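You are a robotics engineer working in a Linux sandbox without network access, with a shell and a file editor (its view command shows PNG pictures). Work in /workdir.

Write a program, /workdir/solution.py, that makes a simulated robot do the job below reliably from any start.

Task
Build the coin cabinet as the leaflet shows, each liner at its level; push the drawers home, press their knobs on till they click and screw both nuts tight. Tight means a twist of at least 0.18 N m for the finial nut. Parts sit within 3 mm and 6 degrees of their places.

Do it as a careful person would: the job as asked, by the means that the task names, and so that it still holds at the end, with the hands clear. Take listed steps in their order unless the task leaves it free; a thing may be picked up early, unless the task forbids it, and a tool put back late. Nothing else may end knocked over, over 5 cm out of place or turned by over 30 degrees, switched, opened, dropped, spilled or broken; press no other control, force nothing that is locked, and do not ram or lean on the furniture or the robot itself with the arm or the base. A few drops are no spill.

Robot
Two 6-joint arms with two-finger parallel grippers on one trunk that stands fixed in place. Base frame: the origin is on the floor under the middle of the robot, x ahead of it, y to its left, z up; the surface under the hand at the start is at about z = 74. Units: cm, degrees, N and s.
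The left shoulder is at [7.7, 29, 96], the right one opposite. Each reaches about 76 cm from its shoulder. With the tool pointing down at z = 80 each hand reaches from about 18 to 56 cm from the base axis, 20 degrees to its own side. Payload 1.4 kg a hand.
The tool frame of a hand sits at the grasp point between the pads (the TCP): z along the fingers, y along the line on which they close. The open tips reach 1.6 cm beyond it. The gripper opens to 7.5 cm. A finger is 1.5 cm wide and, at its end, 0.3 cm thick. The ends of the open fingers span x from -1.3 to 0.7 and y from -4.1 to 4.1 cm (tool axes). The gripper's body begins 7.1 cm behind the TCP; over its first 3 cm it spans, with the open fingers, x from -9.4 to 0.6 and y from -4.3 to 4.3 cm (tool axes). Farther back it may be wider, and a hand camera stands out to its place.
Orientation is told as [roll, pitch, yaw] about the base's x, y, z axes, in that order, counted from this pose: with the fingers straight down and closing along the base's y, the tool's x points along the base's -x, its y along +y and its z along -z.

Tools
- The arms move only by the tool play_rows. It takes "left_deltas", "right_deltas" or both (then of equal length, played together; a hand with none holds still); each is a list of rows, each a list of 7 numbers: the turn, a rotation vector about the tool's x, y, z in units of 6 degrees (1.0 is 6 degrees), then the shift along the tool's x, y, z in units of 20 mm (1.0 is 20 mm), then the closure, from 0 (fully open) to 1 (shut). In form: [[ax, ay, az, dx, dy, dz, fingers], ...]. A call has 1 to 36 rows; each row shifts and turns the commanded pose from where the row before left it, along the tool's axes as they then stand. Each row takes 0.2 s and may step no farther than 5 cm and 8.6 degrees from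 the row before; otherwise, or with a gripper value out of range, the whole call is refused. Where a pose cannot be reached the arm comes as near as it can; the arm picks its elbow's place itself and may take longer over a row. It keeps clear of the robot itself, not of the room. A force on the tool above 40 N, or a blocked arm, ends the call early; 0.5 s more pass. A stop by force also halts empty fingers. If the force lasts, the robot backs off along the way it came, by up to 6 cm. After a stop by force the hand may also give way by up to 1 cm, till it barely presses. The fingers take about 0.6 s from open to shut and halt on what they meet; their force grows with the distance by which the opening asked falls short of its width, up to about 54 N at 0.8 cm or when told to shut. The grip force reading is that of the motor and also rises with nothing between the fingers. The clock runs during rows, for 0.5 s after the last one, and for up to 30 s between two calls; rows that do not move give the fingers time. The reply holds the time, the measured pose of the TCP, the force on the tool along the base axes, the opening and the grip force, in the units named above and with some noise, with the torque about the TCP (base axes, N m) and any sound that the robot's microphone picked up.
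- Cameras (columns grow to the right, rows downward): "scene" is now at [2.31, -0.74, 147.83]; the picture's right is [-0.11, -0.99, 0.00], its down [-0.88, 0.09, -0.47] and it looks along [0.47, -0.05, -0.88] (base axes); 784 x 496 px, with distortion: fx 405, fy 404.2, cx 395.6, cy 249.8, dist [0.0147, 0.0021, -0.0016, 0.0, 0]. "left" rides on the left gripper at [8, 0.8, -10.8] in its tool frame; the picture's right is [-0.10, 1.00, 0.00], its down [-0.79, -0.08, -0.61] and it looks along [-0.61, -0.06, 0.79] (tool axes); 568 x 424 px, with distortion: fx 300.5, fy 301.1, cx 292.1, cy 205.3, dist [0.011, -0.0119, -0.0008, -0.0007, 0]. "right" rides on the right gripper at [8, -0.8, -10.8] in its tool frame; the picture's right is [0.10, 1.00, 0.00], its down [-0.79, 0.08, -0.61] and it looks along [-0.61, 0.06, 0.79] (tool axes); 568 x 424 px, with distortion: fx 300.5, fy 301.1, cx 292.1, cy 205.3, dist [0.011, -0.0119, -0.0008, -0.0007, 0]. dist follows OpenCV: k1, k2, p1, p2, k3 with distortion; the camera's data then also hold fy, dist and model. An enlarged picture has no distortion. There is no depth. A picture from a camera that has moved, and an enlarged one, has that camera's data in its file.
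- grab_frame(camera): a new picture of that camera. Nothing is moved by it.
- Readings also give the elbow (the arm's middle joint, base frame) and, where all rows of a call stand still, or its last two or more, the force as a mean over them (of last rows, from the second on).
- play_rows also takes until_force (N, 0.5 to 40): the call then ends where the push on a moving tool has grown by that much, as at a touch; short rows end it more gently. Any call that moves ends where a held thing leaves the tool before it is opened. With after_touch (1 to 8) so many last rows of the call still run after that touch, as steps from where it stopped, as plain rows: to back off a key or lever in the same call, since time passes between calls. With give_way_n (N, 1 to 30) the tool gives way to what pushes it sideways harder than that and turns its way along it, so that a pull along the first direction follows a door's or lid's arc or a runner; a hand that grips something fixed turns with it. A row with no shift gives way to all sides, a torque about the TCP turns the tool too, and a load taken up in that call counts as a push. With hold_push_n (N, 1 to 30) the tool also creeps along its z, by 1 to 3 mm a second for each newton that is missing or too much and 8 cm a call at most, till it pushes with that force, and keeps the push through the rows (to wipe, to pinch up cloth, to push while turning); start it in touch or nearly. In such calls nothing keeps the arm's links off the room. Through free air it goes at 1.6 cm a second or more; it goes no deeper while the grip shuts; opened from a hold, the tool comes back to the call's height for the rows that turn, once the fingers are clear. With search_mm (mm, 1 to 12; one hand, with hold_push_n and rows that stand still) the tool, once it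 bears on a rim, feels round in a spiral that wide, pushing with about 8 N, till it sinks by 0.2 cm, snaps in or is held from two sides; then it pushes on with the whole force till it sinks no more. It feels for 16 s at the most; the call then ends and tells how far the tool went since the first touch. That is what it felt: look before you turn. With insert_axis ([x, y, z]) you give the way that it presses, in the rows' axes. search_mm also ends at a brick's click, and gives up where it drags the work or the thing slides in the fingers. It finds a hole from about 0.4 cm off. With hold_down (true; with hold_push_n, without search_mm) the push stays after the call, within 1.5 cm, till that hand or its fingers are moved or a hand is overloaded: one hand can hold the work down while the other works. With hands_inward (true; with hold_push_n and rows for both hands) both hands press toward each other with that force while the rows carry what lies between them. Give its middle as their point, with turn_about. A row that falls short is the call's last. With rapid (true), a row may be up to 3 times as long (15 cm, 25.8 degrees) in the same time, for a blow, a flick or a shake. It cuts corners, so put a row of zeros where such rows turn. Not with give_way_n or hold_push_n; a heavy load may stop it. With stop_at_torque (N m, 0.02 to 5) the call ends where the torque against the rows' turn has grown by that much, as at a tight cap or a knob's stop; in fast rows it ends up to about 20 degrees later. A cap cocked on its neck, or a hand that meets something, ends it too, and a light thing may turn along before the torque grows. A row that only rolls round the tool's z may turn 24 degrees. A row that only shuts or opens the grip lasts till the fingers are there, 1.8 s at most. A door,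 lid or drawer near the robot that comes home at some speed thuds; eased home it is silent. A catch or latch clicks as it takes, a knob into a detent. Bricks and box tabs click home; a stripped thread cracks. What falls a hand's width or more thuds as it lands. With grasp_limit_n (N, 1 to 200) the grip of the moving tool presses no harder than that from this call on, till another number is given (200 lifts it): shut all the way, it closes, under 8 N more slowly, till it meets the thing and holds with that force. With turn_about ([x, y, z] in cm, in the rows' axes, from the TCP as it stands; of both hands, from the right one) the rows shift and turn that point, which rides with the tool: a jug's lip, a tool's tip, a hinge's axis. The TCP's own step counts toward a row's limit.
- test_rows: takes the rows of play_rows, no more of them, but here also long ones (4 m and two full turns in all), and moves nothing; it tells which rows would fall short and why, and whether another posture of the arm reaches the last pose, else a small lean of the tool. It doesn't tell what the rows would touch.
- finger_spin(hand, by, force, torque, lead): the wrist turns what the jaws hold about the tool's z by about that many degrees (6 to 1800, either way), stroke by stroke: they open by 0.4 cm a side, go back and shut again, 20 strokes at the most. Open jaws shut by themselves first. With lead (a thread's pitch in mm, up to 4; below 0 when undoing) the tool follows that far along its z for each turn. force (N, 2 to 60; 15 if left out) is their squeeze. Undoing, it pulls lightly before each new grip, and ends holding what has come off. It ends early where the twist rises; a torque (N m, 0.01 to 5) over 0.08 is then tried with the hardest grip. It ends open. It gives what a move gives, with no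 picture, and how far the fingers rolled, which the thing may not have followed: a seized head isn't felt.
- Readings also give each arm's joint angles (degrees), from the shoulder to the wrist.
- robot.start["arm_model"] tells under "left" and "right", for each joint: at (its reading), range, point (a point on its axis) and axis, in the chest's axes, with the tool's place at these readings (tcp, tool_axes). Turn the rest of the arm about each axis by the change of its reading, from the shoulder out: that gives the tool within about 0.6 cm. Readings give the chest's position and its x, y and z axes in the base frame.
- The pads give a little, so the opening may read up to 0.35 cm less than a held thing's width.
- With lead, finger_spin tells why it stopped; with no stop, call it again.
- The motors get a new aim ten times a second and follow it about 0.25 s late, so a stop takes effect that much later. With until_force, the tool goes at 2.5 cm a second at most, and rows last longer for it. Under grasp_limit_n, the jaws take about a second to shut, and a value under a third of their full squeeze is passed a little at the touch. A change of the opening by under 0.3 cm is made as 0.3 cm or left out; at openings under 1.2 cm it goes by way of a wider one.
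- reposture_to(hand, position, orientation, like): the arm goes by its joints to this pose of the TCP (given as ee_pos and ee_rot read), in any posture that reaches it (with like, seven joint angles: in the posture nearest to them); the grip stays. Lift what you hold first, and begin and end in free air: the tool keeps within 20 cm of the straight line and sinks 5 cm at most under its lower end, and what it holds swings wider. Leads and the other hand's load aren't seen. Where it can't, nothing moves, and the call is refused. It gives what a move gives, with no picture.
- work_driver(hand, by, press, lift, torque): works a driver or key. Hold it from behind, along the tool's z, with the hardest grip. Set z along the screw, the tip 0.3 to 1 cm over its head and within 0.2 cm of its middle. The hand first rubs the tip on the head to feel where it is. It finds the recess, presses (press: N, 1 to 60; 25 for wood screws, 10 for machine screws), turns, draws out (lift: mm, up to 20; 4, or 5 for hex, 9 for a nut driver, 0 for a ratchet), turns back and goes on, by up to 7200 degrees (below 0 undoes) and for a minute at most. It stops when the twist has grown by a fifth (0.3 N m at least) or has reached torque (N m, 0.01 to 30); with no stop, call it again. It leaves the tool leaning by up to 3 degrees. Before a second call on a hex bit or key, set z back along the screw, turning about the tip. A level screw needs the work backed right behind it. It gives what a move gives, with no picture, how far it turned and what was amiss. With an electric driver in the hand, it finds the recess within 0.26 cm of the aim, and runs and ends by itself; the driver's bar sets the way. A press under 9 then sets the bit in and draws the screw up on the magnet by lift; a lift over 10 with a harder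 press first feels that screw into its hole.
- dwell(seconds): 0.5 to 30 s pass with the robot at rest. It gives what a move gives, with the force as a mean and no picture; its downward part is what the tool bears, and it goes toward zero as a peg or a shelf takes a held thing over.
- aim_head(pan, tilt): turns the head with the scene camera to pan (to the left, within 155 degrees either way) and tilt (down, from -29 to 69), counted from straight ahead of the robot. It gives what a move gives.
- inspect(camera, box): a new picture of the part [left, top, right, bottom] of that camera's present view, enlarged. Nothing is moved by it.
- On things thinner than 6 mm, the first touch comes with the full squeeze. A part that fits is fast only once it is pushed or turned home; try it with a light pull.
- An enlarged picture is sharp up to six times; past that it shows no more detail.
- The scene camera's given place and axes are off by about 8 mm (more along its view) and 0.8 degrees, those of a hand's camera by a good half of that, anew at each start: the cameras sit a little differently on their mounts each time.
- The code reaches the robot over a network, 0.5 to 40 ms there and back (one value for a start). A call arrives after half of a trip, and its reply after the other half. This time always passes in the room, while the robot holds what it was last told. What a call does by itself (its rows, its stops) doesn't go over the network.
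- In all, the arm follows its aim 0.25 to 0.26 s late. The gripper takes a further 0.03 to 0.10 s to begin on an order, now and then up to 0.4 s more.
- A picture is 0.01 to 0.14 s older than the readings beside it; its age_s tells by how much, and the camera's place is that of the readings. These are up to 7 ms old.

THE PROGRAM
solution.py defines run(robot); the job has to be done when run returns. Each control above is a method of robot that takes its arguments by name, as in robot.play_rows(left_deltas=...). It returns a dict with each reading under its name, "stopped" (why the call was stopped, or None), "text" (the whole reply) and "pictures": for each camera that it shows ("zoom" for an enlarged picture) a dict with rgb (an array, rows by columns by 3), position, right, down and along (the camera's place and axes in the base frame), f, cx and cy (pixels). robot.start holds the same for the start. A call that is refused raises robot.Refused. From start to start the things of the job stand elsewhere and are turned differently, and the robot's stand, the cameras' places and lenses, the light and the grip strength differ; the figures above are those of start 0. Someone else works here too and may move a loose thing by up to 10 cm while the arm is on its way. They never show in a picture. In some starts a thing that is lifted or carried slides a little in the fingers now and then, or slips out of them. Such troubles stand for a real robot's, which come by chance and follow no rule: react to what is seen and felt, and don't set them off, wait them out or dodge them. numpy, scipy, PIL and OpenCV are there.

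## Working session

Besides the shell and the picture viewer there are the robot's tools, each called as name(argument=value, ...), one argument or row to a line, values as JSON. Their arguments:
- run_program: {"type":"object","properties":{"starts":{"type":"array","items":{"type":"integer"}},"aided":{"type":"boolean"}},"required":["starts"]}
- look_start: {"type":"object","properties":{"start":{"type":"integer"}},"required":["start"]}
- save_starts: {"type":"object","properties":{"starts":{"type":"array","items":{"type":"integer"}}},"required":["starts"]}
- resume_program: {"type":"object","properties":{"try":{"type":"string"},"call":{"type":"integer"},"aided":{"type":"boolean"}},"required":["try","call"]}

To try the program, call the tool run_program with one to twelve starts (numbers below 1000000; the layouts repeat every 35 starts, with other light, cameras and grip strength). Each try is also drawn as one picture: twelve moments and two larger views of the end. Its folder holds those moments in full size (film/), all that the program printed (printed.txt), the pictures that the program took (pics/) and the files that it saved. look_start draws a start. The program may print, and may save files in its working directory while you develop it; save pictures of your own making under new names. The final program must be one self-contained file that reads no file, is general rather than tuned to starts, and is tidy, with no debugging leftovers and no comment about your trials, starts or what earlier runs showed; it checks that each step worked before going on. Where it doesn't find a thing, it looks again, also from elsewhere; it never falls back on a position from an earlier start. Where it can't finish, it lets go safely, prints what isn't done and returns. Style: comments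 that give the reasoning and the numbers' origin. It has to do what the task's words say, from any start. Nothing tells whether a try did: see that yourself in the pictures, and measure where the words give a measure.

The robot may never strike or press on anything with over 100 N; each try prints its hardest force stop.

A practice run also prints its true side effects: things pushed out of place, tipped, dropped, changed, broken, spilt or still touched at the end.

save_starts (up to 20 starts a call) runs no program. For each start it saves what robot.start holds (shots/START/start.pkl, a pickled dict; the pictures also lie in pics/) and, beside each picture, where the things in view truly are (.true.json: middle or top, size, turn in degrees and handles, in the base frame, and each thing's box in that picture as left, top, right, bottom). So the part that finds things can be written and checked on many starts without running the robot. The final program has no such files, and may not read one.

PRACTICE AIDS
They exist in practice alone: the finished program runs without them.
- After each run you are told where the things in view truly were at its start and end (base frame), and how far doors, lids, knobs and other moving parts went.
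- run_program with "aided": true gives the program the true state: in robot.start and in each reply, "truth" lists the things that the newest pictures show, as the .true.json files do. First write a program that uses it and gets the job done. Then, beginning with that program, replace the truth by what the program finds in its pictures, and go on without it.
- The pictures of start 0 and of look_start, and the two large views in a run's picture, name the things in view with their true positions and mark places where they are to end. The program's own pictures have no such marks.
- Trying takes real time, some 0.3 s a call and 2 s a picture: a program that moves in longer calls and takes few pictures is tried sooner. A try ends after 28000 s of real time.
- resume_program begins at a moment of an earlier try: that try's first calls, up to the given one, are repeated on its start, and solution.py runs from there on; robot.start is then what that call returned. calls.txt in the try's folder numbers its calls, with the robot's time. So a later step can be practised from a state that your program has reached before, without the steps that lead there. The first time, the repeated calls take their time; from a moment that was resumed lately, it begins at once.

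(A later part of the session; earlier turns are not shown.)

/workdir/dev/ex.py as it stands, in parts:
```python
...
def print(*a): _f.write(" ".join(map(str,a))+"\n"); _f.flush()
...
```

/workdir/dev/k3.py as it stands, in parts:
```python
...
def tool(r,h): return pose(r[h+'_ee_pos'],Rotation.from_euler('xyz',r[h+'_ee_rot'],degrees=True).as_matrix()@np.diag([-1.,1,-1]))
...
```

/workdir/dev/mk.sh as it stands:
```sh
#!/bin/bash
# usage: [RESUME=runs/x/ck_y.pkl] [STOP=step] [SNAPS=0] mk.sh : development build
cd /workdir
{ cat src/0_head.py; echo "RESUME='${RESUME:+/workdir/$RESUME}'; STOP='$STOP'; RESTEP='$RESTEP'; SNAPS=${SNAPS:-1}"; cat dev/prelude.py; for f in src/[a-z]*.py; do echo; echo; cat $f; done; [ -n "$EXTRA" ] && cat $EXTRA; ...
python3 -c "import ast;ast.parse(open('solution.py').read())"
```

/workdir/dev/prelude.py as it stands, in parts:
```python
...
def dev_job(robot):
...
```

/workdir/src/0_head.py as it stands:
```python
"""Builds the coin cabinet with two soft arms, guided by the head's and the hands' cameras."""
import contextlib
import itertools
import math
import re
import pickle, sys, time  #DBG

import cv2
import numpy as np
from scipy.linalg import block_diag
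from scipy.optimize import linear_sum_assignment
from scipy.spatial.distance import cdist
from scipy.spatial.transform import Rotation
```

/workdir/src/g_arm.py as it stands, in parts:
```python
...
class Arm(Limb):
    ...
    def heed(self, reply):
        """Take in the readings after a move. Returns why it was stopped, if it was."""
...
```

```bash
cd /workdir; cat src/g_arm.py src/i_grips.py
```

```text
# ---------------------------------------------------------------------------
# Driving an arm
# ---------------------------------------------------------------------------
TIPS = ((0, 0, FINGERTIP), (0, 0, -2), (-2, 0, 0))      # points that span the pads


class Trouble(Exception):
    """Something did not go as planned; the step may be tried again."""


def finger_outline():
    """The edges of the open fingers that the hand's own camera sees against the room."""
    s = Shape()
    s.step = 0.1
    inner = [(-3.933, 0, -3), (-2.987, 0, -1.5), (-2.06, 0, 0), (-0.652, 0, 1.6), (0.519, 0, 1.6)]
    outer = [(0.519 + 0.046 * (FINGERTIP - z), y, z) for z, y in
             ((1.6, 0.203), (0.3, 0.412), (-1, 0.557), (-2.3, 0.981), (-3.6, 1.481), (-4.9, 1.949))]
    for hand, chain in itertools.product(both(1), (inner, outer)):
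        points = (np.array(chain) + (0, 3.805, 0)) * (1, hand, 1)
            s.edge(a, b)
    return s


def read_pose(reply, name):
    R = Rotation.from_euler('xyz', reply[name + '_ee_rot'], degrees=True).as_matrix()
    return pose(reply[name + '_ee_pos'], R @ np.diag([-1.0, 1, -1]))


class Arm(Limb):
    # N m for each degree by which a joint is held off its aim, from pressing on the table.
    STIFFNESS = np.array([5.0, 6.0, 5.0, 0.5, 0.32, 0.19])

    def __init__(self, robot, name, side):
        super().__init__(side)
        self.robot, self.name, self.closure = robot, name, 0.0
        self.held, self.grip, self.heard = None, None, ''
        self.tool = Body(name + ' hand')
        self.q = self.aim = posture(read_pose(robot.start, name), self.base)[0]
        self.read(robot.start)
        # The camera's true place on the hand shows in where it sees the fingers.
        picture = robot.start['pictures'][name]
        self.camera = Body(name + ' camera', None, inv(read_pose(robot.start, name)) @ camera_pose(picture),
                           spread(0.5, 0.5), self.tool)
        dark = np.clip(picture['rgb'].max(2, keepdims=True), 55, 120).repeat(3, 2)
        fit([View({**picture, 'rgb': dark}, self.camera)], [Body('fingers', finger_outline(), parent=self.tool)],
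            [self.camera], [])

    def read(self, reply):
        q = posture(read_pose(reply, self.name), self.base)[0]
        kept = np.r_[np.ones(12), np.full(6, math.exp(-np.abs(q - self.q) @ JOINT_REACH / 40))]
        self.errors = self.errors * kept
        self.doubt = self.doubt * np.outer(kept, kept) + np.diag((1 - kept ** 2) * np.r_[np.zeros(12), self.DRIFT ** 2])
        self.q, self.opening = q, reply[self.name + '_opening']
        self.force = np.array(reply.get(self.name + '_mean force', reply[self.name + '_wrist_force']))
        self.torque = np.array(reply[self.name + '_torque'])
        self.tool.T = self.forward(q)[1]

    def expect(self):
        """Make ready for a fit: how unsure the hand's pose is. Returns its slopes by the errors."""
        T = self.tool.T = self.forward(self.q)[1]
        J = np.array([gap(self.forward(self.q, self.errors + 1e-4 * e)[1], T) for e in np.eye(18)]).T / 1e-4
        self.doubt[12:, 12:] += np.diag((0.25 * self.DRIFT) ** 2)
        self.tool.cov = J @ self.doubt @ J.T
        return J

    def learn(self, J):
        """Carry the pose that a fit found for the hand over into the errors (a Kalman step)."""
        gain = self.doubt @ J.T @ np.linalg.inv(self.tool.cov)
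        self.errors = self.errors + gain @ gap(self.tool.T, self.forward(self.q)[1])
        self.doubt = self.doubt - gain @ (self.tool.cov - self.tool.found_cov) @ gain.T
        self.tool.T = self.forward(self.q)[1]

    def view(self, points=None):
        """A picture from the hand's camera, enlarged round the points if there are any."""
        if points is None:
            view = self.wide = View(self.robot.grab_frame(camera=self.name)['pictures'][self.name], self.camera)
        else:
            view = enlarged(self.robot, self.name, self.wide, points)
        solids = [corners((-9.4, -4.5, -8.5), (1.1, 4.5, -6.5))]
        for hand, pair in itertools.product(both(1), zip(FINGER, FINGER[1:])):
            solids.append([(x, hand * (self.opening / 2 + y), z) for z, lo, hi, t in pair for x in (lo, hi) for y in (0, t)])
        for solid in solids:
            view.cover(at(self.tool.T, solid))
        view.usable = cv2.erode(view.usable, np.ones((5, 5)))
        view.cover_balls(*self.other.balls())
        return view

    def rows(self, aims):
        T = skeleton(np.vstack([self.aim, aims]), self.base)[1]
        steps = [inv(A) @ B for A, B in zip(T, T[1:])]
        self.aim = np.array(aims[-1])
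        return [[float(v) for v in (*np.degrees(rotvec(D)) / 6, *D[:3, 3] / 2, self.closure)] for D in steps]

    def holds(self):
        """Whether the fingers are still as far apart as the held part is wide; the pads give by up to 0.35 cm."""
        return self.held is not None and self.opening > max(self.grip.width - 0.4, self.grip.width / 3)

    def heed(self, reply):
        """Take in the readings after a move. Returns why it was stopped, if it was."""
        self.read(reply)
        self.other.read(reply)
        self.heard += str(reply.get('heard', ''))
        if reply['stopped']:
            self.aim = self.q
        return reply['stopped']

    def play(self, aims, **options):
        """Run through the aims, one a row. A stop is trouble, unless the held part has only shifted in the fingers."""
        while len(aims):
            stopped, done = self.heed(self.robot.play_rows(**{self.name + '_deltas': self.rows(aims[:36])}, **options)), 36
            if stopped:
                row = re.search(r'row (\d+).*left the tool', stopped)
                if not (row and self.holds()):
                    raise Trouble(f'the {self.name} arm {stopped}')
                done = int(row[1])
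            aims = np.vstack([self.paced([aims[done - 1]], 6), *aims[done:]]) if stopped else aims[done:]

    def paced(self, way, speed, start=None):
        """Aims, one a row, that run from the present aim through the postures at speed (cm/s)."""
        way = np.vstack([self.aim if start is None else start, way])
        fine = np.vstack([way[:1]] + [np.linspace(a, b, 2 + int(np.abs(b - a).max()))[1:] for a, b in zip(way, way[1:])])
        T = skeleton(fine, self.base)[1]
        shift = np.linalg.norm(np.diff(T[:, :3, 3], axis=0), axis=1)
        angle = np.degrees(Rotation.from_matrix(T[1:, :3, :3] @ np.swapaxes(T[:-1, :3, :3], 1, 2)).magnitude())
        # A row lasts 0.2 s and may turn by 8.6 degrees. The first and last rows are shorter.
        clock = np.r_[0, np.cumsum(np.maximum(shift / (0.2 * speed), angle / min(8, speed)) + 1e-9)]
        for n in itertools.count(1):
            share = np.minimum(1, np.minimum(np.arange(1, n + 1), np.arange(n, 0, -1)) / 2.5)
            if share.sum() >= clock[-1]:
                times = np.cumsum(share) * clock[-1] / share.sum()
                return np.array([np.interp(times, clock, joint) for joint in fine.T]).T

    def follow(self, way, speed=18):
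        """Run through the postures in free air, slowing down at each so as not to cut its corner."""
        # At rest in free air a joint stays within its friction of the aim; if not, the aim is misjudged.
        if np.any(np.abs(self.aim - self.q) > (0.7, 0.9, 0.9, 1.5, 1.5, 1.5)):
            self.aim = self.q
        self.play(np.vstack([self.paced([b], speed, a) for a, b in zip([self.aim, *way], way)]))

    def relax(self):
        """Take the aim back to where the arm is, so that it presses on nothing."""
        self.play(self.paced([self.q], 6))

    def reach(self, poses):
        q, slack = self.backward(np.array(poses))
        if np.min(slack) < -1:
            raise Trouble(f'the {self.name} arm cannot reach there')
        return q

    def slide(self, T, speed=6):
        """Go straight to the pose, keeping the lag by which the arm now trails its aim."""
        self.play(self.paced(self.reach(line(self.tool.T, T)) + self.aim - self.q, speed))

    def miss(self, T, points):
        """How far the worst of the points (in the tool's frame) lies from where T would put it."""
        return np.linalg.norm(at(T, points) - at(self.tool.T, points), axis=1).max()

    def settle(self, T, points=TIPS, within=0.07, tries=6):
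        """Creep onto the pose. The joints stick and slip by a millimetre, so this takes a few goes."""
        if self.miss(T, points) > 0.5:
            self.slide(T)
        for _ in range(tries):
            if self.miss(T, points) < within:
                break
            self.play(self.paced([self.aim + 0.7 * (self.reach(T) - self.q)], 6))

    def lead(self, force, point):
        """By how much the aim has to lead for the hand to exert the force (N) at a point."""
        T, local = self.tool.T, at(inv(self.tool.T), point)
        moves = (at_many(self.forward(self.q + 1e-3 * np.eye(6))[1], local) - at(T, local)) / math.radians(1e-3)
        return moves @ force / 100 / self.STIFFNESS

    def softness(self, direction, point):
        """By how many cm the point gives way for each newton along the direction."""
        ahead = self.forward(self.q + self.lead(direction, point))[1]
        return (at(ahead @ inv(self.tool.T), point) - point) @ direction

    def open_to(self, opening, **options):
        self.closure = float(np.clip(1 - opening / FULL_OPENING, 0, 1))
        self.play([self.aim], **options)


def at_many(T, point):
    return T[:, :3, :3] @ point + T[:, :3, 3]


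def enlarged(robot, name, view, points):
    """A new picture of that part of the view in which the points lie."""
    pixels = np.clip(view.project(np.asarray(points))[0], 0, view.size)
    middle, span = (pixels.max(0) + pixels.min(0)) / 2, np.ptp(pixels, axis=0)
    # Enlarging stays sharp up to six times.
    half = view.size * np.clip((span / view.size).max() + 0.02, 1 / 6, 1) / 2
    middle = np.clip(middle, half, view.size - half)
    box = [int(c) for c in (*(middle - half), *(middle + half))]
    return View(robot.inspect(camera=name, box=box)['pictures']['zoom'], view.camera)
# ---------------------------------------------------------------------------
# Ways to hold each part, and the choice of arm, grip and, if need be, a place to change grip
# ---------------------------------------------------------------------------
SPARE = 0.4         # the least gap between an opened finger and the part
PANELS = {'left side': 1.2, 'right side': 1.2, 'back': 3.0, 'board': 1.8}    # cm that clear their holders


class Grip:
    """The tool's pose in a part's frame, the width between the fingers, and how much it is disliked.

    back is how far the hand draws back along its fingers to be well clear of the part. A grip that is
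    not firm will do to move a part, but not to fit it.
    """

    def __init__(self, T, width, cost, back=2.8, firm=True):
        self.T, self.width, self.cost, self.back, self.firm = T, width, cost, back, firm


def drawn_back(T, distance):
    """One tool pose or many, drawn back along the fingers."""
    return shifted(T, -np.asarray(distance)[..., None] * T[..., :3, 2])


def pinches(tips, across, tilts, width, cost=0.0, down=-EZ, firm=True):
    """Grips that close along across and reach down to one of the tips, leaning by the tilts."""
    grips = []
    for tip, tilt, y in itertools.product(tips, tilts, (across, -across)):
        z = rot(across, tilt) @ down
        # A leaning finger reaches the tip with its lower corner, 0.72 cm from its middle.
        end = tip + 0.72 * np.clip(tilt / 30, -1, 1) * np.cross(across, z)
        T = pose(end - FINGERTIP * z, np.c_[np.cross(y, z), y, z])
        grips.append(Grip(T, width, cost + 0.3 * (tilt / 60) ** 2, firm=firm))
    return grips


def grip_table():
    leans, fine = range(-75, 76, 15), range(-60, 61, 5)
    # A side is held above its upper rail, the drawer's front above the liner.
    side = pinches([(x, 0, 9.5) for x in (-3.5, -1, 2)], EY, leans, 1.32)
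    liner = pinches([(0, 0, 0.85)], EX, leans[1:-1], 0.42)
    table = {
        'left side': side, 'right side': side,
        'back': pinches([(0, y, 9.6) for y in (-3, -1.5, 0, 1.5, 3)], EX, fine, 0.5),
        'drawer': [g for y in (-3.7, -2, 0, 2, 3.7) for g in pinches([(0.395, y, 1.15)], EX, leans[1:-1], 0.79, 0.03 * abs(y))]
        + pinches([(9.33, 0, 0.6)], EX, leans[2:-2], 0.48, 0.8)
        + pinches([(x, y, 0.6) for x in (4, 7) for y in both(5.475)], EY, leans[2:-2], 0.51, 0.8),
        'top': pinches([(-0.83, 0, 1.45)], EX, leans[1:-1], 3.86) + pinches([(-0.83, 0, 1.45)], EY, leans[1:-1], 5.92, 0.1),
        'board': pinches([(0, y, 2.3) for y in (-2.5, 0, 2.5)], EX, fine, 0.6),
        # At the end of its reach the hand lies so flat that its camera leaves only the nut's upper part to hold.
        # It can be spun only from straight above.
        'nut': pinches([(0, 0, 0.35)], EY, (0,), 2.6) + pinches([(0, 0, 0.35)], EY, (-45, -30, 30, 45), 2.6, firm=False)
        + pinches([(-0.3, 0, 0.75)], EY, (49, 53), 2.6, 1, firm=False),
        # A knob is taken from the side at which it may lie uppermost.
        # One that lies in a tight place may be taken barely below its middle, or by its two ends.
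        'knob': pinches([(-0.62, 0, 1.25)], EY, (-15, 0, 15), 1.8, down=-EX)
        + pinches([(-0.62, 0, 1.5)], EY, (-55, -50, -45, -40, -35, -25), 1.8, down=-EX)
        + pinches([(-0.15, 0, 1.0)], EY, (-30, -15, 0, 15, 30), 1.8, 1.5, -EX, False)
        + pinches([(x, 0, 0.55) for x in (-0.62, -0.15)], EZ, (0,), 2.5, 2, -EX, False),
        **dict.fromkeys(WELL_RADII, liner)}
    backs = np.arange(2.8, 7, 0.5)
    for kind, grips in table.items():
        def room(grip, opening, distances):
            balls = hand_balls(opening)
            T = np.array([drawn_back(grip.T, d) for d in distances])
            return clearance(placed(balls, T), balls[:, 3], [Body(kind, SHAPES[kind])])

        # Drop the grips for which the hand would run into the part itself, or takes long to get clear of it.
        table[kind] = []
        for grip in grips:
            clear = room(grip, 0, backs) > 0.7
            if clear.any() and (kind in ('nut', 'knob') or room(grip, grip.width + 2 * SPARE, (0, 1, 2)).min() > 0.1):
                grip.back = backs[clear.argmax()]
                table[kind].append(grip)
    return table


def hooks(kind):
    """Grips that reach forward over the top edge of an upright panel, to pull it along by."""
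    lo, hi = SHAPES[kind].bounds
    grips = []
    for y, tilt, lean, roll, facing in itertools.product(
            (-2.5, 0, 2.5), (15, 25, 35), (-40, -20, 0, 20, 40), both(90), (0, 180)):
        R = rot(EZ, facing) @ rot(EY, 180 - tilt) @ rot(EZ, roll) @ rot(EY, lean)
        # The pads meet the panel with their tips on one face and at its top edge on the other.
        width = (hi[0] - lo[0]) / math.cos(math.radians(tilt)) + 1.5 * math.sin(math.radians(tilt))
        grips.append(Grip(pose((0, y, hi[2] - 0.8) - 0.8 * R[:, 2], R), width, tilt / 30 + abs(lean) / 60 + abs(y) / 8))
    return grips


def pokes():
    """Ways to touch a face that looks along -x with both fingertips, in the frame of the point touched."""
    grips = []
    for dip, heading, roll in itertools.product(range(15, 91, 15), range(-45, 46, 15), range(0, 360, 90)):
        R = rot(EZ, heading) @ rot(EY, 90 + dip) @ rot(EZ, roll)
        tips = corners((-0.8, -0.9, FINGERTIP), (0.65, 0.9, FINGERTIP)) @ R.T
        foremost = tips[tips[:, 0] > tips[:, 0].max() - 0.01].mean(0)
        grips.append(Grip(pose(-foremost, R), 0.5, abs(heading) / 40 + 0.3 * (roll % 180 > 0)))
    return grips


def twins(kind):
    """The turns about its own z after which a part of this kind looks the same."""
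    count = 24 if kind in ('nut', 'knob') else 2 if kind == 'back' or kind in WELL_RADII else 1
    return [flat_pose(0, 0, 0, 360 * i / count) for i in range(count)]


class Stop:
    """A pose in which a part is taken or left, the way out of it (cm, base axes), and its cost.

    twin is the turn of the part that it stands for; short, at a seat, is how far from home the part is left.
    """

    def __init__(self, T, out, cost=0.0, twin=None, short=None):
        self.T, self.out, self.cost, self.twin, self.short = T, np.asarray(out, float), cost, twin, short


def ease(arm, stops, grips, bodies=None, most=300, wary=False):
    """How well the arm can serve each stop with each grip: 0 at best, -inf if not at all.

    Without bodies only the joints are judged. With them, the most promising pairs are also checked
    for room: on the way in with the part, and on the way out with opened fingers. The other arm
    is taken to make way, unless wary.
    """
    T = np.array([s.T for s in stops])[:, None] @ np.array([g.T for g in grips])
    out = np.array([s.out for s in stops])[:, None]
    back = np.array([g.back for g in grips])
    keys = [drawn_back(T, back * k) for k in (0, 0.5, 1)] + [shifted(T, out * k) for k in (0.3, 0.65, 1)]
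    q, slack = arm.backward(np.stack(keys, 2))
    slack = np.where(np.abs(np.diff(q[:, :, [2, 1, 0, 3, 4, 5]], axis=2)).max((2, 3)) < 45, slack.min(2), -1)
    score = np.where(slack > 1.5, -3 * np.exp(-slack / 5), -np.inf) - np.array([s.cost for s in stops])[:, None]
    score[np.outer([s.short is not None for s in stops], [not g.firm for g in grips])] = -np.inf
    if bodies is None:
        return score
    # Each grip's best stops come first.
    order = np.argsort((np.argsort(np.argsort(-score, 0), 0) - 0.1 * score).ravel())[:most]
    pairs = np.array(np.unravel_index(order[np.isfinite(score.ravel()[order])], score.shape)).T
    checked = np.full(score.shape, -np.inf)
    widths = np.array([g.width for g in grips])
    for width in set(widths[pairs[:, 1]]):
        i, j = pairs[widths[pairs[:, 1]] == width].T
        room = arm.room(q[i, j].reshape(-1, 6), bodies, width + 2 * SPARE, wary=wary).reshape(-1, 6).min(1)
        checked[i, j] = np.where(room > 0.05, score[i, j] - 2 * np.exp(-room / 0.25), -np.inf)
    return checked


def pick_stops(part):
    return [Stop(part.world @ S, PANELS.get(part.kind, 2.0) * EZ, twin=S) for S in twins(part.kind)]


def best_grip(arms, stops, grips, bodies, wary=False):
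    """The arm and the grip that serve all of the stops best."""
    score = np.array([ease(arm, stops, grips, bodies, 600, wary).sum(0) - [g.cost for g in grips] for arm in arms])
    if not np.isfinite(score.max()):
        raise Trouble('no hand reaches there')
    k, j = np.unravel_index(score.argmax(), score.shape)
    log('GRIP', arms[k].name, score.max(), grips[j].T[:3, 3], 'z', grips[j].T[:3, 2], 'x', grips[j].T[:3, 0])  #DBG
    return arms[k], grips[j]


class Move:
    """One carry: the arm, the grip, and the stops at its two ends."""

    def __init__(self, arm, grip, start, end, score):
        self.arm, self.grip, self.start, self.end, self.score = arm, grip, start, end, score


def best_move(arms, grips, starts, ends, bodies, spots):
    """The best carry from one of the starts to one of the ends, or the first of two by way of a spot.

    The bodies are in the way; spots() lists free places on the table.
    """
    dislike = np.array([g.cost for g in grips])
    take = {arm: ease(arm, starts, grips, bodies) - dislike for arm in arms}
    leave = {arm: ease(arm, ends, grips, bodies) for arm in arms}
    moves = []
    for arm in arms:
        total = take[arm].max(0) + leave[arm].max(0)
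        j = total.argmax()
        moves.append(Move(arm, grips[j], starts[take[arm][:, j].argmax()], ends[leave[arm][:, j].argmax()], total[j]))
    # A change of grip costs about as much as a joint right at its limit.
    detour = 3.0
    if max(m.score for m in moves) < -detour - 1 and (places := spots()):
        def totals(stops, obstacles):
            """Per stop the score of the best pair of carries, and the arm and grip of the first."""
            first, second = np.full((2, len(stops), len(arms), len(grips)), -np.inf)
            for k, arm in enumerate(arms):
                before, after = take[arm].max(0), leave[arm].max(0) - dislike
                used = np.flatnonzero(np.isfinite(np.maximum(before, after)))
                if len(used):
                    there = ease(arm, stops, [grips[j] for j in used], obstacles, 500)
                    first[:, k, used], second[:, k, used] = before[used] + there, after[used] + there
            first, second = first.reshape(len(stops), -1), second.reshape(len(stops), -1)
            return first.max(1) + second.max(1) - detour, first.argmax(1)

        rough = totals(places, None)[0]
        ranked = [places[i] for i in np.argsort(-rough) if np.isfinite(rough[i])]
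        for batch in [ranked[:24]] + [ranked[24 + k::max(8, len(ranked) // 24)] for k in range(8)]:
            if batch:
                total, first = totals(batch, bodies)
                i = total.argmax()
                k, j = divmod(first[i], len(grips))
                moves.append(Move(arms[k], grips[j], starts[take[arms[k]][:, j].argmax()], batch[i], total[i]))
                if total[i] > -detour - 2.5:
                    break
    move = max(moves, key=lambda m: m.score)
    return move if np.isfinite(move.score) else None
```

```bash
cd /workdir; cat src/h_bench.py src/d_kin.py; cat dev/x1.py
```

```text
# ---------------------------------------------------------------------------
# The bench: what lies where, kept up to date by looking
# ---------------------------------------------------------------------------
class Part(Body):
    def __init__(self, kind, name=None):
        super().__init__(name or kind, SHAPES[kind])
        self.kind, self.found = kind, False

    @property
    def middle(self):
        return at(self.world, self.shape.corners.mean(0))


def lying(x, y, z, yaw):
    """The pose of a knob that lies on the level z, its pin pointing along yaw."""
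    return flat_pose(x, y, z + 0.9, yaw) @ pose((0.55, 0, 0), rot(EY, -90))


def resting(shift, angle):
    """The doubt in the pose of a thing that stands flat on something."""
    return spread((shift, shift, 0.04), (0.3, 0.3, angle))


# The trays have places for these kinds: the tray, then x, y, z and turn on it.
SIDE_HOLDERS = ('left tray', [(10.0, y, TRAY_HEIGHT, yaw) for y in both(9) for yaw in both(90)])
HOLDERS = {'left side': SIDE_HOLDERS, 'right side': SIDE_HOLDERS, 'back': ('left tray', [(15.2, 0, TRAY_HEIGHT, 0)]),
           'drawer': ('left tray', [(x, y, TRAY_HEIGHT, 0) for x in (-15.5, -3.1) for y in both(7.5)]),
           'top': ('right tray', [(10.8, 7.2, TOP_REST, 0)]), 'board': ('right tray', [(15.25, -9.54, TRAY_HEIGHT, 0)])}
KNOWN, ON_TABLE = resting(0.1, 0.4), spread((0.1, 0.1, 0.005), (0.03, 0.03, 0.4))
SEEN = 0.7      # the share of its visible outline that a part must show to count as being there


class Bench:
    def __init__(self, robot):
        self.robot = robot
        self.arms = self.left, self.right = Arm(robot, 'left', 1), Arm(robot, 'right', -1)
        self.left.other, self.right.other = self.right, self.left
        self.head, self.wide, self.order = Body('head camera'), None, None
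        self.holders, self.homes, self.between, self.views = [], {}, None, []
        self.trays = {kind: Part(kind) for kind in ('left tray', 'right tray')}
        self.plinth, self.back, self.top, self.board = (Part(kind) for kind in ('plinth', 'back', 'top', 'board'))
        self.sides = [Part('left side'), Part('right side')]
        self.liners = {colour: Part(colour, colour + ' liner') for colour in WELL_RADII}
        self.drawers, self.knobs, self.nuts = ([Part(kind, f'{kind} {i + 1}') for i in range(n)]
                                               for kind, n in (('drawer', 4), ('knob', 4), ('nut', 2)))
        self.parts = [*self.liners.values(), self.top, self.plinth, *self.sides, self.back, *self.drawers,
                      self.board, *self.nuts, *self.knobs]
        # The table, the plate that carries the arms, and the head's mast.
        self.fixtures = {'table': Body('table', slab((0, 120), both(100), (TABLE_Z - 10, TABLE_Z))),
                         'plate': Body('plate', slab((-25, 15.6), both(42), (84, 90.2))),
                         'mast': Body('mast', slab((-10, 7), both(9), (60, 155)))}

    def things(self, *but):
        """All that stands on the table and whose place is known."""
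        return [p for p in [*self.trays.values(), *self.parts] if p.found and not any(b in but for b in p.lineage())]

    def obstacles(self, *but):
        return self.things(*but) + list(self.fixtures.values())

    def level_at(self, point):
        """The height of what a thing lies on at this point: a tray or the table."""
        for tray in self.trays.values():
            if tray.found and np.all(np.abs(at(inv(tray.T), point)[:2]) < tray.shape.hi[0, :2]):
                return TABLE_Z + TRAY_HEIGHT
        return TABLE_Z

    def head_view(self, points=None):
        if points is None:
            picture = self.robot.grab_frame(camera='scene')['pictures']['scene']
            if self.wide is None:
                self.head.T = camera_pose(picture)
            view = self.wide = View(picture, self.head)
        else:
            view = enlarged(self.robot, 'scene', self.wide, points)
        for arm in self.arms:
            view.cover_balls(*arm.balls())
        view.cover(corners((0, -42, 90), (15.9, 42, 90.4)))
        return view

    def overview(self):
        """The whole table, and the part within the arms' reach in twelve enlarged pieces."""
        wide = self.head_view()
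        pixels = np.clip(wide.project(corners((17, -56, 75), (72, 58, 88)))[0], 0, wide.size)
        columns, rows = (np.linspace(lo, hi, n + 1) for lo, hi, n in zip(pixels.min(0), pixels.max(0), (4, 3)))
        return Overview([wide] + [self.head_view(wide.on_level(corners(lo, hi), TABLE_Z)) for lo, hi in (
            ((columns[i], rows[j]), (columns[i + 1], rows[j + 1])) for i in range(4) for j in range(3))])

    def spot(self, part, starts, overview, doubt=(0.4, 4), enough=SEEN):
        """Fit the part from each of the poses and keep the best fit, if it is good enough."""
        others, best = self.things(part), None
        for T in starts:
            part.T, part.cov = T, resting(*doubt)
            outline = at(T, part.shape.corners)
            if len({self.level_at(corner) for corner in outline}) > 1:
                # It may lean on a tray's edge.
                part.cov = spread((doubt[0], doubt[0], 0.35), (2, 2, doubt[1]))
            views = sorted(overview.views[1:] or overview.views, key=lambda v: -v.shows(v.project(outline)[0]).sum())
            views = overview.views[:1] if part in self.trays.values() else views[:2]
            share, count = support(fit(views, [part], [part], others + [part]), [part])
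            crowded = any(np.linalg.norm(p.middle - part.middle) < 1.4 + 3 * (p.kind == part.kind == 'drawer') for p in others)
            log('   spot', part.name, part.T[:3, 3], round(yaw_of(part.T)), round(share, 2), count, crowded)  #DBG
            if share > enough and count >= 12 and not crowded and overview.coloured(part):
                # Each sample that finds no edge outweighs three that do.
                merit = count * (1 - 3 * (1 - share) / share)
                if best is None or merit > best[0]:
                    best = (merit, part.T)
                    part.share = share  #DBG
        part.found = best is not None
        if part.found:
            part.T, part.cov = best[1], part.cov * 0.1 + KNOWN
        return part.found

    def search(self, part, overview, near=None):
        """Look for a flat or upright part: first in its holder, then anywhere."""
        if part.kind in HOLDERS and self.trays[HOLDERS[part.kind][0]].found:
            tray, places = HOLDERS[part.kind]
            starts = [self.trays[tray].T @ flat_pose(*place) for place in places]
            # The drawers are alike and are numbered as they lie; the sides' holders are compared.
            groups = [[T] for T in starts] if part.kind == 'drawer' else [starts]
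            if any(self.spot(part, group, overview, (0.15, 1.5)) for group in groups):
                return True
            near = near or (starts[0][:3, 3], 25)
        yaws = np.arange(0, 360 if part.kind in ('top', 'drawer') else 180, 5)
        for count in (4, 12):
            starts = []
            for T in overview.guesses(part.kind, TABLE_Z + 0.4, yaws, count, near):
                # The guess lies right in the picture; slide it along its ray onto what it stands on.
                face = at(T, FACES[part.kind][0] * EZ)
                rise = self.level_at(at(T, part.shape.corners.mean(0))) - T[2, 3]
                starts.append(shifted(T, (face - overview.eye) * rise / (face - overview.eye)[2]))
            if part.kind in ('left side', 'right side', 'board'):
                starts += [T @ flat_pose(0, 0, 0, 180) for T in starts]
            if self.spot(part, starts, overview):
                return True
        return False

    def search_brass(self, overview):
        """Explain the patches of brass by the nuts and knobs that are still missing."""
        level = TABLE_Z + 1.6
        mask = overview.brass(level, [p for p in self.things() if p not in self.trays.values()])
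        holders = [self.trays['right tray'].T @ pose((x, y, TRAY_HEIGHT + 0.68)) for x, y in KNOB_HOLDERS]
        while missing := [p for p in self.nuts + self.knobs if not p.found]:
            _, most, _, (j, i) = cv2.minMaxLoc(cv2.GaussianBlur(mask, (0, 0), 7))
            if most < 0.45:
                return
            ray = np.r_[MAP_CORNER + np.array([i, j]) * MAP_STEP, level] - overview.eye
            foot = self.level_at(overview.eye + ray)
            x, y, _ = overview.eye + ray * (foot + 1.0 - overview.eye[2]) / ray[2]
            options = [('nut', flat_pose(x, y, foot, 0))] + [('knob', lying(x, y, foot, yaw)) for yaw in range(0, 360, 15)]
            options += [('knob', T) for T in holders if math.hypot(T[0, 3] - x, T[1, 3] - y) < 0.8]
            ranked = []
            for kind, T in options:
                probe = Body(kind, SHAPES[kind], T)
                # Where a holder explains the patch about as well, the knob stands in it.
                ranked.append((overview.explain(mask, level, probe) + 0.04 * (kind == 'knob' and T[2, 2] > 0.9), probe))
            ranked.sort(key=lambda entry: -entry[0])
            best, probe = ranked[0]
            log('  brass', round(x, 1), round(y, 1), [(p.name, '%.2f' % a, p.T[:3, 2].round(1)) for a, p in ranked[:3]])  #DBG
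            part = next((p for p in missing if p.kind == probe.name), None)
            starts = [p.T for agreement, p in ranked[:5] if p.name == probe.name and agreement > best - 0.04]
            if part and best > 0.55 and self.spot(part, starts, overview, (0.05, 4), 0.4):
                patch = overview.silhouette(part, level, np.zeros(2), MAP_SIZE)
                mask[cv2.dilate(patch, np.ones((5, 5))) > 0] = 0
            else:
                cv2.circle(mask, (j, i), 10, 0, -1)

    def calibrate(self, views, seen):
        """The parts' known sizes and levels tell the true height and tilt of the head's camera."""
        self.head.cov = spread((0.01, 0.01, 1.2), (0.8, 0.8, 0.01))
        for part in seen:
            part.cov = part.cov + spread((1.5, 1.5, 0), (0, 0, 1))
        fit(views, seen, [self.head] + seen, seen, [])
        self.head.cov = spread(0.15, 0.1)
        for part in seen:
            part.cov = KNOWN
        log('calibrated', gap(self.head.T, self.head_given) * (1, 1, 1, 57, 57, 57))  #DBG

    def find_trays(self, overview):
        """The trays, which have to be known first. The liners and the top show where the right one is."""
        kit = [*self.liners.values(), self.top]
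        for part in kit:
            foot = TABLE_Z + (TOP_REST if part is self.top else TRAY_HEIGHT)
            part.T = overview.guesses(part.kind, foot, np.arange(0, 360 if part is self.top else 180, 5), 1)[0]
            part.cov = spread((0.3, 0.3, 0.3), (0.5, 0.5, 2))
        for views in (overview.views[:1], overview.views[1:]):
            self.calibrate(views, kit)
        overview = Overview(overview.views)
        near = (np.mean([p.middle for p in kit], 0), 15)
        for tray in reversed(self.trays.values()):
            self.spot(tray, overview.guesses(tray.kind, TABLE_Z, np.arange(-4, 5), 6, near), overview, (0.4, 1), 0.35)
            # The left tray stands level with the right one.
            near = (at(tray.T, (0, 56.5, 0)), 3)
        for tray in self.trays.values():
            self.holders.append(Body('holders', Shape(), parent=tray))
            for lo, hi in zip(tray.shape.lo[1:], tray.shape.hi[1:]):
                self.holders[-1].shape.solid(*zip(lo, hi))
        return overview

    def note_trays(self):
        """Remember where the trays belong. The wall is 34.5 cm to the right of the right one's middle;
        it gets 2.5 cm more, since the wrist is bulkier sideways than its balls."""
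        self.homes = {tray: tray.T for tray in self.trays.values()}
        left, right = self.homes.values()
        self.between = nudged(left, gap(right, left) / 2)
        self.fixtures['wall'] = Body('wall', slab(both(70), (-60, -32), (0, 100)), right)

    def read_leaflet(self, overview):
        quad = sheet_corners(overview.views[0], overview.table)
        if quad is None:
            return
        right, left = overview.views[0].on_level(quad[2:], TABLE_Z)
        across = unit(left - right)
        T = pose((left + right) / 2, np.c_[np.cross(across, EZ), across, EZ] @ rot(EY, SHEET_LEAN))
        self.fixtures['leaflet'] = Body('leaflet', slab((-0.8, 8), both(SHEET[0] / 2 + 1), (0, SHEET[1] + 1)), T)
        points = overview.eye + 80 * overview.views[0].rays(quad)
        view = self.head_view(points)
        self.order = liner_order(view, view.project(points)[0])

    def faces_front(self, part, plate, view):
        """Whether brass shows at this point of the part's front; None if that face is out of sight."""
        point, eye = at(part.world, [plate]), view.camera.world[:3, 3]
        pixel = view.project(point)[0]
        if unit(eye - point[0]) @ part.world[:3, 0] > -0.12 or hidden(point, eye, self.things(part))[0] or not view.shows(pixel)[0]:
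            return None
        spots = view.project(at(part.world, plate + np.linspace(-1.8, 1.8, 19)[:, None] * EY))[0]
        # Mahogany is much redder than it is green; brass is not.
        return np.median(log_colour(view.sample(view.rgb, spots))[..., 0]) < 0.52

    def orient_plinth(self):
        """Turn the plinth's frame so that its brass plate is in front. Returns whether that could be seen."""
        view = self.head_view(at(self.plinth.T, corners((-7, -9, 0), (7, 9, 2))))
        for _ in range(2):
            brass = self.faces_front(self.plinth, np.array([-6.68, 0, 0.86]), view)
            if not brass:
                self.plinth.T = self.plinth.T @ flat_pose(0, 0, 0, 180)
            if brass is not None:
                return True
        return False

    def survey(self, overview):
        """Check that the loose parts are where they were last seen, and search for those that are not."""
        first = not all(tray.found for tray in self.trays.values())
        if first:
            self.head_given = self.head.T.copy()  #DBG
            overview = self.find_trays(overview)
        if self.order is None:
            self.read_leaflet(overview)
        for part in self.parts:
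            if part.found and part.parent is None:
                self.spot(part, [part.T], overview, (0.2, 2), 0.5)
        for part in self.parts:
            if not part.found and part.kind in FACES:
                self.search(part, overview)
        if first:
            self.calibrate(overview.views[1:], self.things())
            self.note_trays()
            overview = Overview(overview.views)
        self.search_brass(overview)

    def look(self, arms, focus, head=None, close=None):
        """Measure the bodies in focus, a dict of their doubts, and the hands' poses with them.

        head and close are points round which the head's and the hands' cameras add an enlarged picture.
        Returns whether all the bodies were seen about where they were expected.
        """
        self.views = []
        for arm in arms:
            self.views += [arm.view()] + ([] if close is None else [arm.view(close)])
        if head is not None:
            self.views.append(self.head_view(head))
        return self.measure(arms, focus)

    def measure(self, arms, focus, enough=0.5):
        """Lay the shapes over the last pictures one by one, then make one scene of what was matched."""
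        dump(self, arms, self.views, focus)  #DBG
        things, middle = self.things(), at(arms[0].tool.T, (-3, 0, 3))
        # The things around steady the hands' poses. What is built into something else moves with it.
        around = [p for p in things if p not in focus and not isinstance(p.shape, Turned)
                  and all(arm in arms or arm.tool not in p.lineage() for arm in self.arms)
                  and any(v.shows(v.project(at(p.world, p.shape.corners))[0]).any() for v in self.views)]
        around.sort(key=lambda p: box_distance(at(inv(p.world), [middle]), *(b[None] for b in p.shape.bounds))[0, 0])
        seen, tools = list(focus) + around[:7], [arm.tool for arm in arms]
        free = list(dict.fromkeys([*tools, *focus, *(p.lineage()[-1] for p in seen), self.head]))
        slopes = [arm.expect() for arm in arms]
        doubts = {body: body.cov for body in focus}
        for body, doubt in focus.items():
            body.cov = doubt
        start, tries = [b.T for b in free], []
        standing = [p for p in seen if p.lineage()[-1] not in tools]
        # A tray's own outline is faint, so what stands on it counts with it.
        groups = [seen] + [[p for p in seen if b in p.lineage()] if b in self.trays.values() else [b] for b in focus]
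        # A search can take one edge of a thin part for the other, so it has to prove itself against none.
        for views, wide in ((self.views, True), (self.views, False), (self.views[::-1], True)):
            set_poses(free, start)
            traces = []
            for view in views:
                eye = view.camera.lineage()[-1]
                searches = [(standing, [eye])] + [([p for p in seen if b in p.lineage()], [
                    b] + [t for t in tools if t is not eye and t in b.lineage()]) for b in focus]
                for t in fit([view], seen, free, things, searches * wide):
                    t.commit()
                    traces.append(t)
            refine(traces, free, start, (40, 15, 6, 3, 2, 2))
            tries.append((np.array([support(traces, group)[0] for group in groups]), [b.T for b in free]))
            if tries[-1][0].min() > 0.87:
                break
        set_poses(free, max(tries, key=lambda entry: np.log(entry[0] + 0.05).sum())[1])
        traces = fit(self.views, seen, free, things, [], start)
        good = all(share > enough and count >= 12 for share, count in (support(traces, group) for group in groups))
        log(' look', snap(self.views, seen, things), good, [round(float(e[0].mean()), 2) for e in tries], *[f'{a.name} {gap(a.tool.T, T) * (1, 1, 1, 57, 57, 57)}' for a, T in zip(arms, start)], *[f'\n      {b.name} {gap(b.T, start[free.index(b)]) * (1, 1, 1, 57, 57, 57)} ' + ' '.join('%.2f/%d' % support([t for t in traces if t.view is v], [b]) for v in self.views) for b in focus], '|', *['%d' % (100 * support(traces, [p])[0]) for p in around[:7]])  #DBG
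        for body, doubt in doubts.items():
            body.cov = doubt if not good else ON_TABLE if body is self.plinth else KNOWN
        if good:
            for arm, J in zip(arms, slopes):
                arm.learn(J)
        else:
            set_poses(free, start)
        return good
# ---------------------------------------------------------------------------
# The arm's geometry, reduced from robot.start["arm_model"]. Joint vectors here are
# (azimuth, shoulder, elbow, wrist pitch, wrist yaw, roll) in degrees, the last two
# counted from a straight wrist with the camera under it. All functions take many at once.
# ---------------------------------------------------------------------------
SHOULDER_OUT, UPPER_ARM, FOREARM, FOREARM_BEND, WRIST_LINK = 2.0, 26.4, 25.22, 13.76, 7.4
TCP_FROM_WRIST = np.array([4.4, 0.0, 16.64])
JOINT_LOW = np.array([-100, -88, 2, -88, -88, -118.0])
JOINT_HIGH = np.array([100, 118, 175, 88, 88, 118.0])


def skeleton(q, base):
    """Shoulder, elbow, forearm's end, wrist centre and wrist motor as (..., 5, 3), and the tool's pose."""
    azimuth, shoulder, elbow, pitch, yaw, roll = np.moveaxis(np.radians(q), -1, 0)[..., None]
    out = np.cos(azimuth) * EX + np.sin(azimuth) * EY
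    across = np.cos(azimuth) * EY - np.sin(azimuth) * EX

    def leaning(angle):
        return np.sin(angle) * out + np.cos(angle) * EZ

    link, under = leaning(shoulder + elbow + pitch), leaning(shoulder + elbow + pitch + np.pi / 2)
    steps = [base + SHOULDER_OUT * out, UPPER_ARM * leaning(shoulder),
             FOREARM * leaning(shoulder + elbow - math.radians(FOREARM_BEND)), WRIST_LINK * link, -4.5 * under]
    joints = np.cumsum(np.stack(steps, -2), -2)
    z = np.cos(yaw) * link + np.sin(yaw) * across
    side = np.cos(yaw) * across - np.sin(yaw) * link
    T = np.zeros(np.shape(q)[:-1] + (4, 4))
    T[..., :3, 0] = np.cos(roll) * under + np.sin(roll) * side
    T[..., :3, 1] = np.cos(roll) * side - np.sin(roll) * under
    T[..., :3, 2] = z
    T[..., :3, 3] = joints[..., 3, :] + T[..., :3, :3] @ TCP_FROM_WRIST
    T[..., 3, 3] = 1
    return joints, T


def posture(T, base, offsets=0):
    """Joint readings for tool poses, and how many degrees they keep from the limits (< 0: beyond)."""
    x, z = T[..., :3, 0], T[..., :3, 2]
    wrist = T[..., :3, 3] - T[..., :3, :3] @ TCP_FROM_WRIST - base
    azimuth = np.arctan2(wrist[..., 1], wrist[..., 0])
    c, s = np.cos(azimuth), np.sin(azimuth)
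    yaw = np.arcsin(np.clip(c * z[..., 1] - s * z[..., 0], -1, 1))
    lean = np.arctan2(c * z[..., 0] + s * z[..., 1], z[..., 2]) % (2 * np.pi)
    x_out, x_across = c * x[..., 0] + s * x[..., 1], c * x[..., 1] - s * x[..., 0]
    x_link = np.sin(lean) * x_out + np.cos(lean) * x[..., 2]
    roll = np.arctan2(np.cos(yaw) * x_across - np.sin(yaw) * x_link, np.cos(lean) * x_out - np.sin(lean) * x[..., 2])
    r = np.hypot(wrist[..., 0], wrist[..., 1]) - SHOULDER_OUT - WRIST_LINK * np.sin(lean)
    h = wrist[..., 2] - WRIST_LINK * np.cos(lean)
    cos_bend = (r * r + h * h - UPPER_ARM ** 2 - FOREARM ** 2) / (2 * UPPER_ARM * FOREARM)
    bend = np.arccos(np.clip(cos_bend, -1, 1))
    shoulder = np.arctan2(r, h) - np.arctan2(FOREARM * np.sin(bend), UPPER_ARM + FOREARM * np.cos(bend))
    elbow = bend + math.radians(FOREARM_BEND)
    q = np.degrees(np.stack([azimuth, shoulder, elbow, lean - shoulder - elbow, yaw, roll], -1)) - offsets
    slack = np.minimum(q - JOINT_LOW, JOINT_HIGH - q).min(-1)
    # Near full stretch a centimetre of reach counts like 5 degrees of a joint.
    return q, np.minimum(slack, 5 * (UPPER_ARM + FOREARM - np.hypot(r, h)))


def line(A, B, step=1.0, angle=5.0):
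    """Poses from A (left out) straight to B, no farther apart than step (cm) and angle."""
    distance, turned = apart(A, B)
    n = max(1, math.ceil(distance / step), math.ceil(turned / angle))
    d = gap(B, A)
    return [nudged(A, d * i / n) for i in range(1, n + 1)]


def screw_on(self, arms, seat, stop):
    arm = arms[0]; part = arm.held
    log('EXPERIMENT depth', seat.depth(part), arm.q)
    self.feed(arm, seat, stop.twin, 0, 0.1, 0, 0.25)
    self.look(arms, {part: IN_HAND, **seat.hosts}, at(part.world, part.shape.corners), at(part.world, part.shape.corners))
    log('depth', seat.depth(part), 'off', seat.off(part))
    self.exp = stop.twin
    checkpoint(self, 'exp')
    raise Trouble('stop')
Job.screw_on = screw_on
```

```bash
cd /workdir; cat > dev/x2.py <<'E'


def run(robot):
    job, resume = dev_job(robot)
    arm = job.left; part = arm.held
    print('q', arm.q, 'tool', arm.tool.T[:3, 3], 'open', arm.opening, 'aim-q', arm.aim - arm.q)
    for by, lead, torque in ((90, 1.0, 0.25), (360, 1.0, 0.25), (720, 1.0, 0.25)):
        r = job.robot.finger_spin(hand='left', by=by, force=15, torque=torque, lead=lead)
        print(r['text'])
        arm.heed(r)
        print('q', arm.q, 'tool', arm.tool.T[:3, 3], 'open', arm.opening)
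E
RESUME=runs/030_start0/ck_exp.pkl EXTRA=dev/x2.py dev/mk.sh; ls runs | tail -3; tail -5 runs/030_start0/calls.txt
```

```text
028_start0
029_start0
030_start0
1361 1565.0 s grab_frame
1362 1565.0 s inspect
1363 1565.0 s grab_frame
1364 1565.1 s inspect
1365 1565.1 s inspect
```

resume_program(
  try="030_start0",
  call=1365,
)

```text
start 0: the program ran to its end; ended at 1638 s after 3 calls; force stops 0; side effects: cc nut1 is still touched; picture: runs/031_start0/film.png
truly, at the start (base frame, cm): cabinet plinth middle [51.1, -2.7, 82.0], turned -92.0 degrees; cabinet side middle [52.9, 35.8, 80.8], turned 179.0 degrees; cabinet side middle [52.6, 17.8, 80.8], turned 179.0 degrees; cabinet back middle [58.2, 26.8, 80.5], turned -91.0 degrees; coin drawer middle [31.9, 34.6, 75.9], turned -91.0 degrees; dime liner middle [42.1, -19.7, 75.7], turned -90.0 degrees; coin drawer middle [31.7, 19.6, 75.9], turned -91.0 degrees; cent liner middle [28.6, -13.6, 75.7], turned -116.0 degrees; coin drawer middle [44.3, 34.5, 75.9], turned -91.0 degrees; nickel liner middle [42.1, -32.7, 75.7], turned -90.0 degrees; coin drawer middle [44.1, 19.5, 75.9], turned -91.0 degrees; quarter liner middle [31.3, -32.7, 75.7], turned -90.0 degrees; cabinet top middle [54.3, -22.3, 76.8], turned -90.0 degrees; name board middle [58.7, -39.0, 76.8], turned -90.0 degrees; drawer knob middle [30.6, -45.1, 75.7], turned -134.0 degrees; drawer knob middle [34.7, -42.7, 76.1], turned -90.0 degrees
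truly, at the end (base frame, cm): cabinet plinth middle [40.5, -1.3, 82.0], turned -112.0 degrees; cabinet side middle [43.0, 4.5, 81.4], turned -112.0 degrees; cabinet side middle [38.2, -7.1, 81.4], turned 68.0 degrees; cabinet back middle [45.0, -3.1, 81.5], turned -112.0 degrees; coin drawer middle [40.0, -1.0, 79.9], turned -112.0 degrees; coin drawer middle [39.9, -1.1, 76.9], turned -112.0 degrees; coin drawer middle [39.9, -1.1, 85.5], turned -112.0 degrees; nickel liner middle [40.1, -1.0, 82.9], turned 67.0 degrees; coin drawer middle [40.0, -1.0, 82.7], turned -112.0 degrees; quarter liner middle [40.1, -1.2, 85.7], turned -112.0 degrees; cabinet top middle [40.5, -1.2, 88.6], turned -112.0 degrees; name board middle [51.7, -39.0, 76.8], turned -95.0 degrees; drawer knob middle [35.0, 0.9, 77.0], turned 68.0 degrees; drawer knob middle [35.0, 0.9, 85.6], turned 68.0 degrees; drawer knob middle [35.0, 1.0, 82.8], turned -112.0 degrees; drawer knob middle [35.0, 1.0, 80.0], turned -112.0 degrees
ue: [-0.09, -0.07, 0.02]
left_opening: 2.52
left_grasp_force: 14.7
left_joint angles: [38.9, 36.5, 0.0, 71.6, 73.2, 88.8, -117.6]
left_elbow: [19.81, 18.91, 117.2]
right_ee_pos: [32.51, 0.54, 90.84]
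right_ee_rot: [-75.1, -43.3, 95.1]
right_wrist_force: [-0.1, -0.8, 0.8]
right_torque: [-0.02, -0.03, -0.03]
right_opening: 7.45
right_grasp_force: 0.1
right_joint angles: [70.4, 20.0, 0.0, 142.4, -54.0, 143.6, -30.8]
right_elbow: [9.7, -19.61, 120.8]
chest position: [0.01, -0.01, 95.99]
chest axes: [[1.0, 0.0, 0.0], [0.0, 1.0, 0.0], [0.0, 0.0, 1.0]]
head pan, tilt: [0.1, 58.0]
fingers rolled: 3.0
strokes: 3
stopped: the arm has no room for the strokes
q [-38.84  36.57  71.54  73.3   -1.18 117.58] tool [42.7   4.63 91.13] open 2.52
t: 1613.9
left_ee_pos: [42.1, 4.66, 91.04]
left_ee_rot: [-1.6, -1.1, -157.5]
left_wrist_force: [3.9, -2.0, 2.4]
left_torque: [-0.1, 0.02, -0.01]
left_opening: 2.38
left_grasp_force: 10.9
left_joint angles: [40.0, 36.2, 0.0, 72.5, 73.3, 89.7, -117.5]
left_elbow: [19.5, 18.69, 117.3]
right_ee_pos: [32.51, 0.54, 90.84]
right_ee_rot: [-75.2, -43.3, 95.1]
right_wrist_force: [0.4, 0.2, 0.9]
right_torque: [0.01, 0.03, -0.01]
right_opening: 7.45
right_grasp_force: 0.1
right_joint angles: [70.4, 20.0, 0.0, 142.4, -54.1, 143.6, -30.8]
right_elbow: [9.7, -19.61, 120.8]
chest position: [0.01, -0.01, 95.99]
chest axes: [[1.0, 0.0, 0.0], [0.0, 1.0, 0.0], [0.0, 0.0, 1.0]]
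head pan, tilt: [0.1, 58.0]
fingers rolled: 3.0
strokes: 3
stopped: the arm has no room for the strokes
q [-40.05  36.2   72.46  73.27  -0.24 117.46] tool [42.05  4.31 91.03] open 2.38
t: 1638.3
left_ee_pos: [41.26, 4.64, 90.8]
left_ee_rot: [-2.4, -2.6, -157.7]
left_wrist_force: [2.8, -2.4, 1.1]
left_mean force: [2.5, -2.26, 0.43]
left_torque: [0.02, 0.01, -0.01]
left_opening: 0.0
left_grasp_force: 30.9
left_joint angles: [40.4, 36.1, 0.0, 72.9, 74.3, 88.8, -117.4]
left_elbow: [19.41, 18.6, 117.29]
right_ee_pos: [32.51, 0.55, 90.84]
right_ee_rot: [-75.2, -43.3, 95.1]
right_wrist_force: [-0.2, -0.1, -1.6]
right_mean force: [-0.02, 0.15, 0.11]
right_torque: [0.0, 0.01, 0.0]
right_opening: 7.45
right_grasp_force: 0.0
right_joint angles: [70.4, 20.0, 0.0, 142.4, -54.1, 143.6, -30.8]
right_elbow: [9.7, -19.61, 120.8]
chest position: [0.01, -0.01, 95.99]
chest axes: [[1.0, 0.0, 0.0], [0.0, 1.0, 0.0], [0.0, 0.0, 1.0]]
head pan, tilt: [0.1, 58.0]
fingers rolled: 1.0
strokes: 1
stopped: the grip shut on nothing
q [-40.42  36.1   72.97  74.25  -1.21 117.37] tool [41.21  4.29 90.78] open 0.0
```

```bash
cd /workdir; cat runs/031_start0/printed.txt | cut -c1-300 | head -70
```

```text
q [-38.5   39.6   67.07  74.49  -2.11 101.84] tool [43.06  4.92 90.85] open 2.49 aim-q [-0.09  0.18 -0.02 -0.21  0.68 -0.13]
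t: 1590.2
left_ee_pos: [42.75, 4.97, 91.13]
left_ee_rot: [-0.7, -1.7, -156.4]
left_wrist_force: [-3.9, 2.8, 0.6]
left_torque: [-0.09, -0.07, 0.02]
left_opening: 2.52
left_grasp_force: 14.7
left_joint angles: [38.9, 36.5, 0.0, 71.6, 73.2, 88.8, -117.6]
left_elbow: [19.81, 18.91, 117.2]
right_ee_pos: [32.51, 0.54, 90.84]
right_ee_rot: [-75.1, -43.3, 95.1]
right_wrist_force: [-0.1, -0.8, 0.8]
right_torque: [-0.02, -0.03, -0.03]
right_opening: 7.45
right_grasp_force: 0.1
right_joint angles: [70.4, 20.0, 0.0, 142.4, -54.0, 143.6, -30.8]
right_elbow: [9.7, -19.61, 120.8]
chest position: [0.01, -0.01, 95.99]
chest axes: [[1.0, 0.0, 0.0], [0.0, 1.0, 0.0], [0.0, 0.0, 1.0]]
head pan, tilt: [0.1, 58.0]
fingers rolled: 3.0
strokes: 3
stopped: the arm has no room for the strokes
q [-38.84  36.57  71.54  73.3   -1.18 117.58] tool [42.7   4.63 91.13] open 2.52
t: 1613.9
left_ee_pos: [42.1, 4.66, 91.04]
left_ee_rot: [-1.6, -1.1, -157.5]
left_wrist_force: [3.9, -2.0, 2.4]
left_torque: [-0.1, 0.02, -0.01]
left_opening: 2.38
left_grasp_force: 10.9
left_joint angles: [40.0, 36.2, 0.0, 72.5, 73.3, 89.7, -117.5]
left_elbow: [19.5, 18.69, 117.3]
right_ee_pos: [32.51, 0.54, 90.84]
right_ee_rot: [-75.2, -43.3, 95.1]
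right_wrist_force: [0.4, 0.2, 0.9]
right_torque: [0.01, 0.03, -0.01]
right_opening: 7.45
right_grasp_force: 0.1
right_joint angles: [70.4, 20.0, 0.0, 142.4, -54.1, 143.6, -30.8]
right_elbow: [9.7, -19.61, 120.8]
chest position: [0.01, -0.01, 95.99]
chest axes: [[1.0, 0.0, 0.0], [0.0, 1.0, 0.0], [0.0, 0.0, 1.0]]
head pan, tilt: [0.1, 58.0]
fingers rolled: 3.0
strokes: 3
stopped: the arm has no room for the strokes
q [-40.05  36.2   72.46  73.27  -0.24 117.46] tool [42.05  4.31 91.03] open 2.38
t: 1638.3
left_ee_pos: [41.26, 4.64, 90.8]
left_ee_rot: [-2.4, -2.6, -157.7]
left_wrist_force: [2.8, -2.4, 1.1]
left_mean force: [2.5, -2.26, 0.43]
left_torque: [0.02, 0.01, -0.01]
left_opening: 0.0
left_grasp_force: 30.9
left_joint angles: [40.4, 36.1, 0.0, 72.9, 74.3, 88.8, -117.4]
left_elbow: [19.41, 18.6, 117.29]
right_ee_pos: [32.51, 0.55, 90.84]
right_ee_rot: [-75.2, -43.3, 95.1]
right_wrist_force: [-0.2, -0.1, -1.6]
right_mean force: [-0.02, 0.15, 0.11]
right_torque: [0.0, 0.01, 0.0]
right_opening: 7.45
right_grasp_force: 0.0
right_joint angles: [70.4, 20.0, 0.0, 142.4, -54.1, 143.6, -30.8]
right_elbow: [9.7, -19.61, 120.8]
chest position: [0.01, -0.01, 95.99]
chest axes: [[1.0, 0.0, 0.0], [0.0, 1.0, 0.0], [0.0, 0.0, 1.0]]
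```

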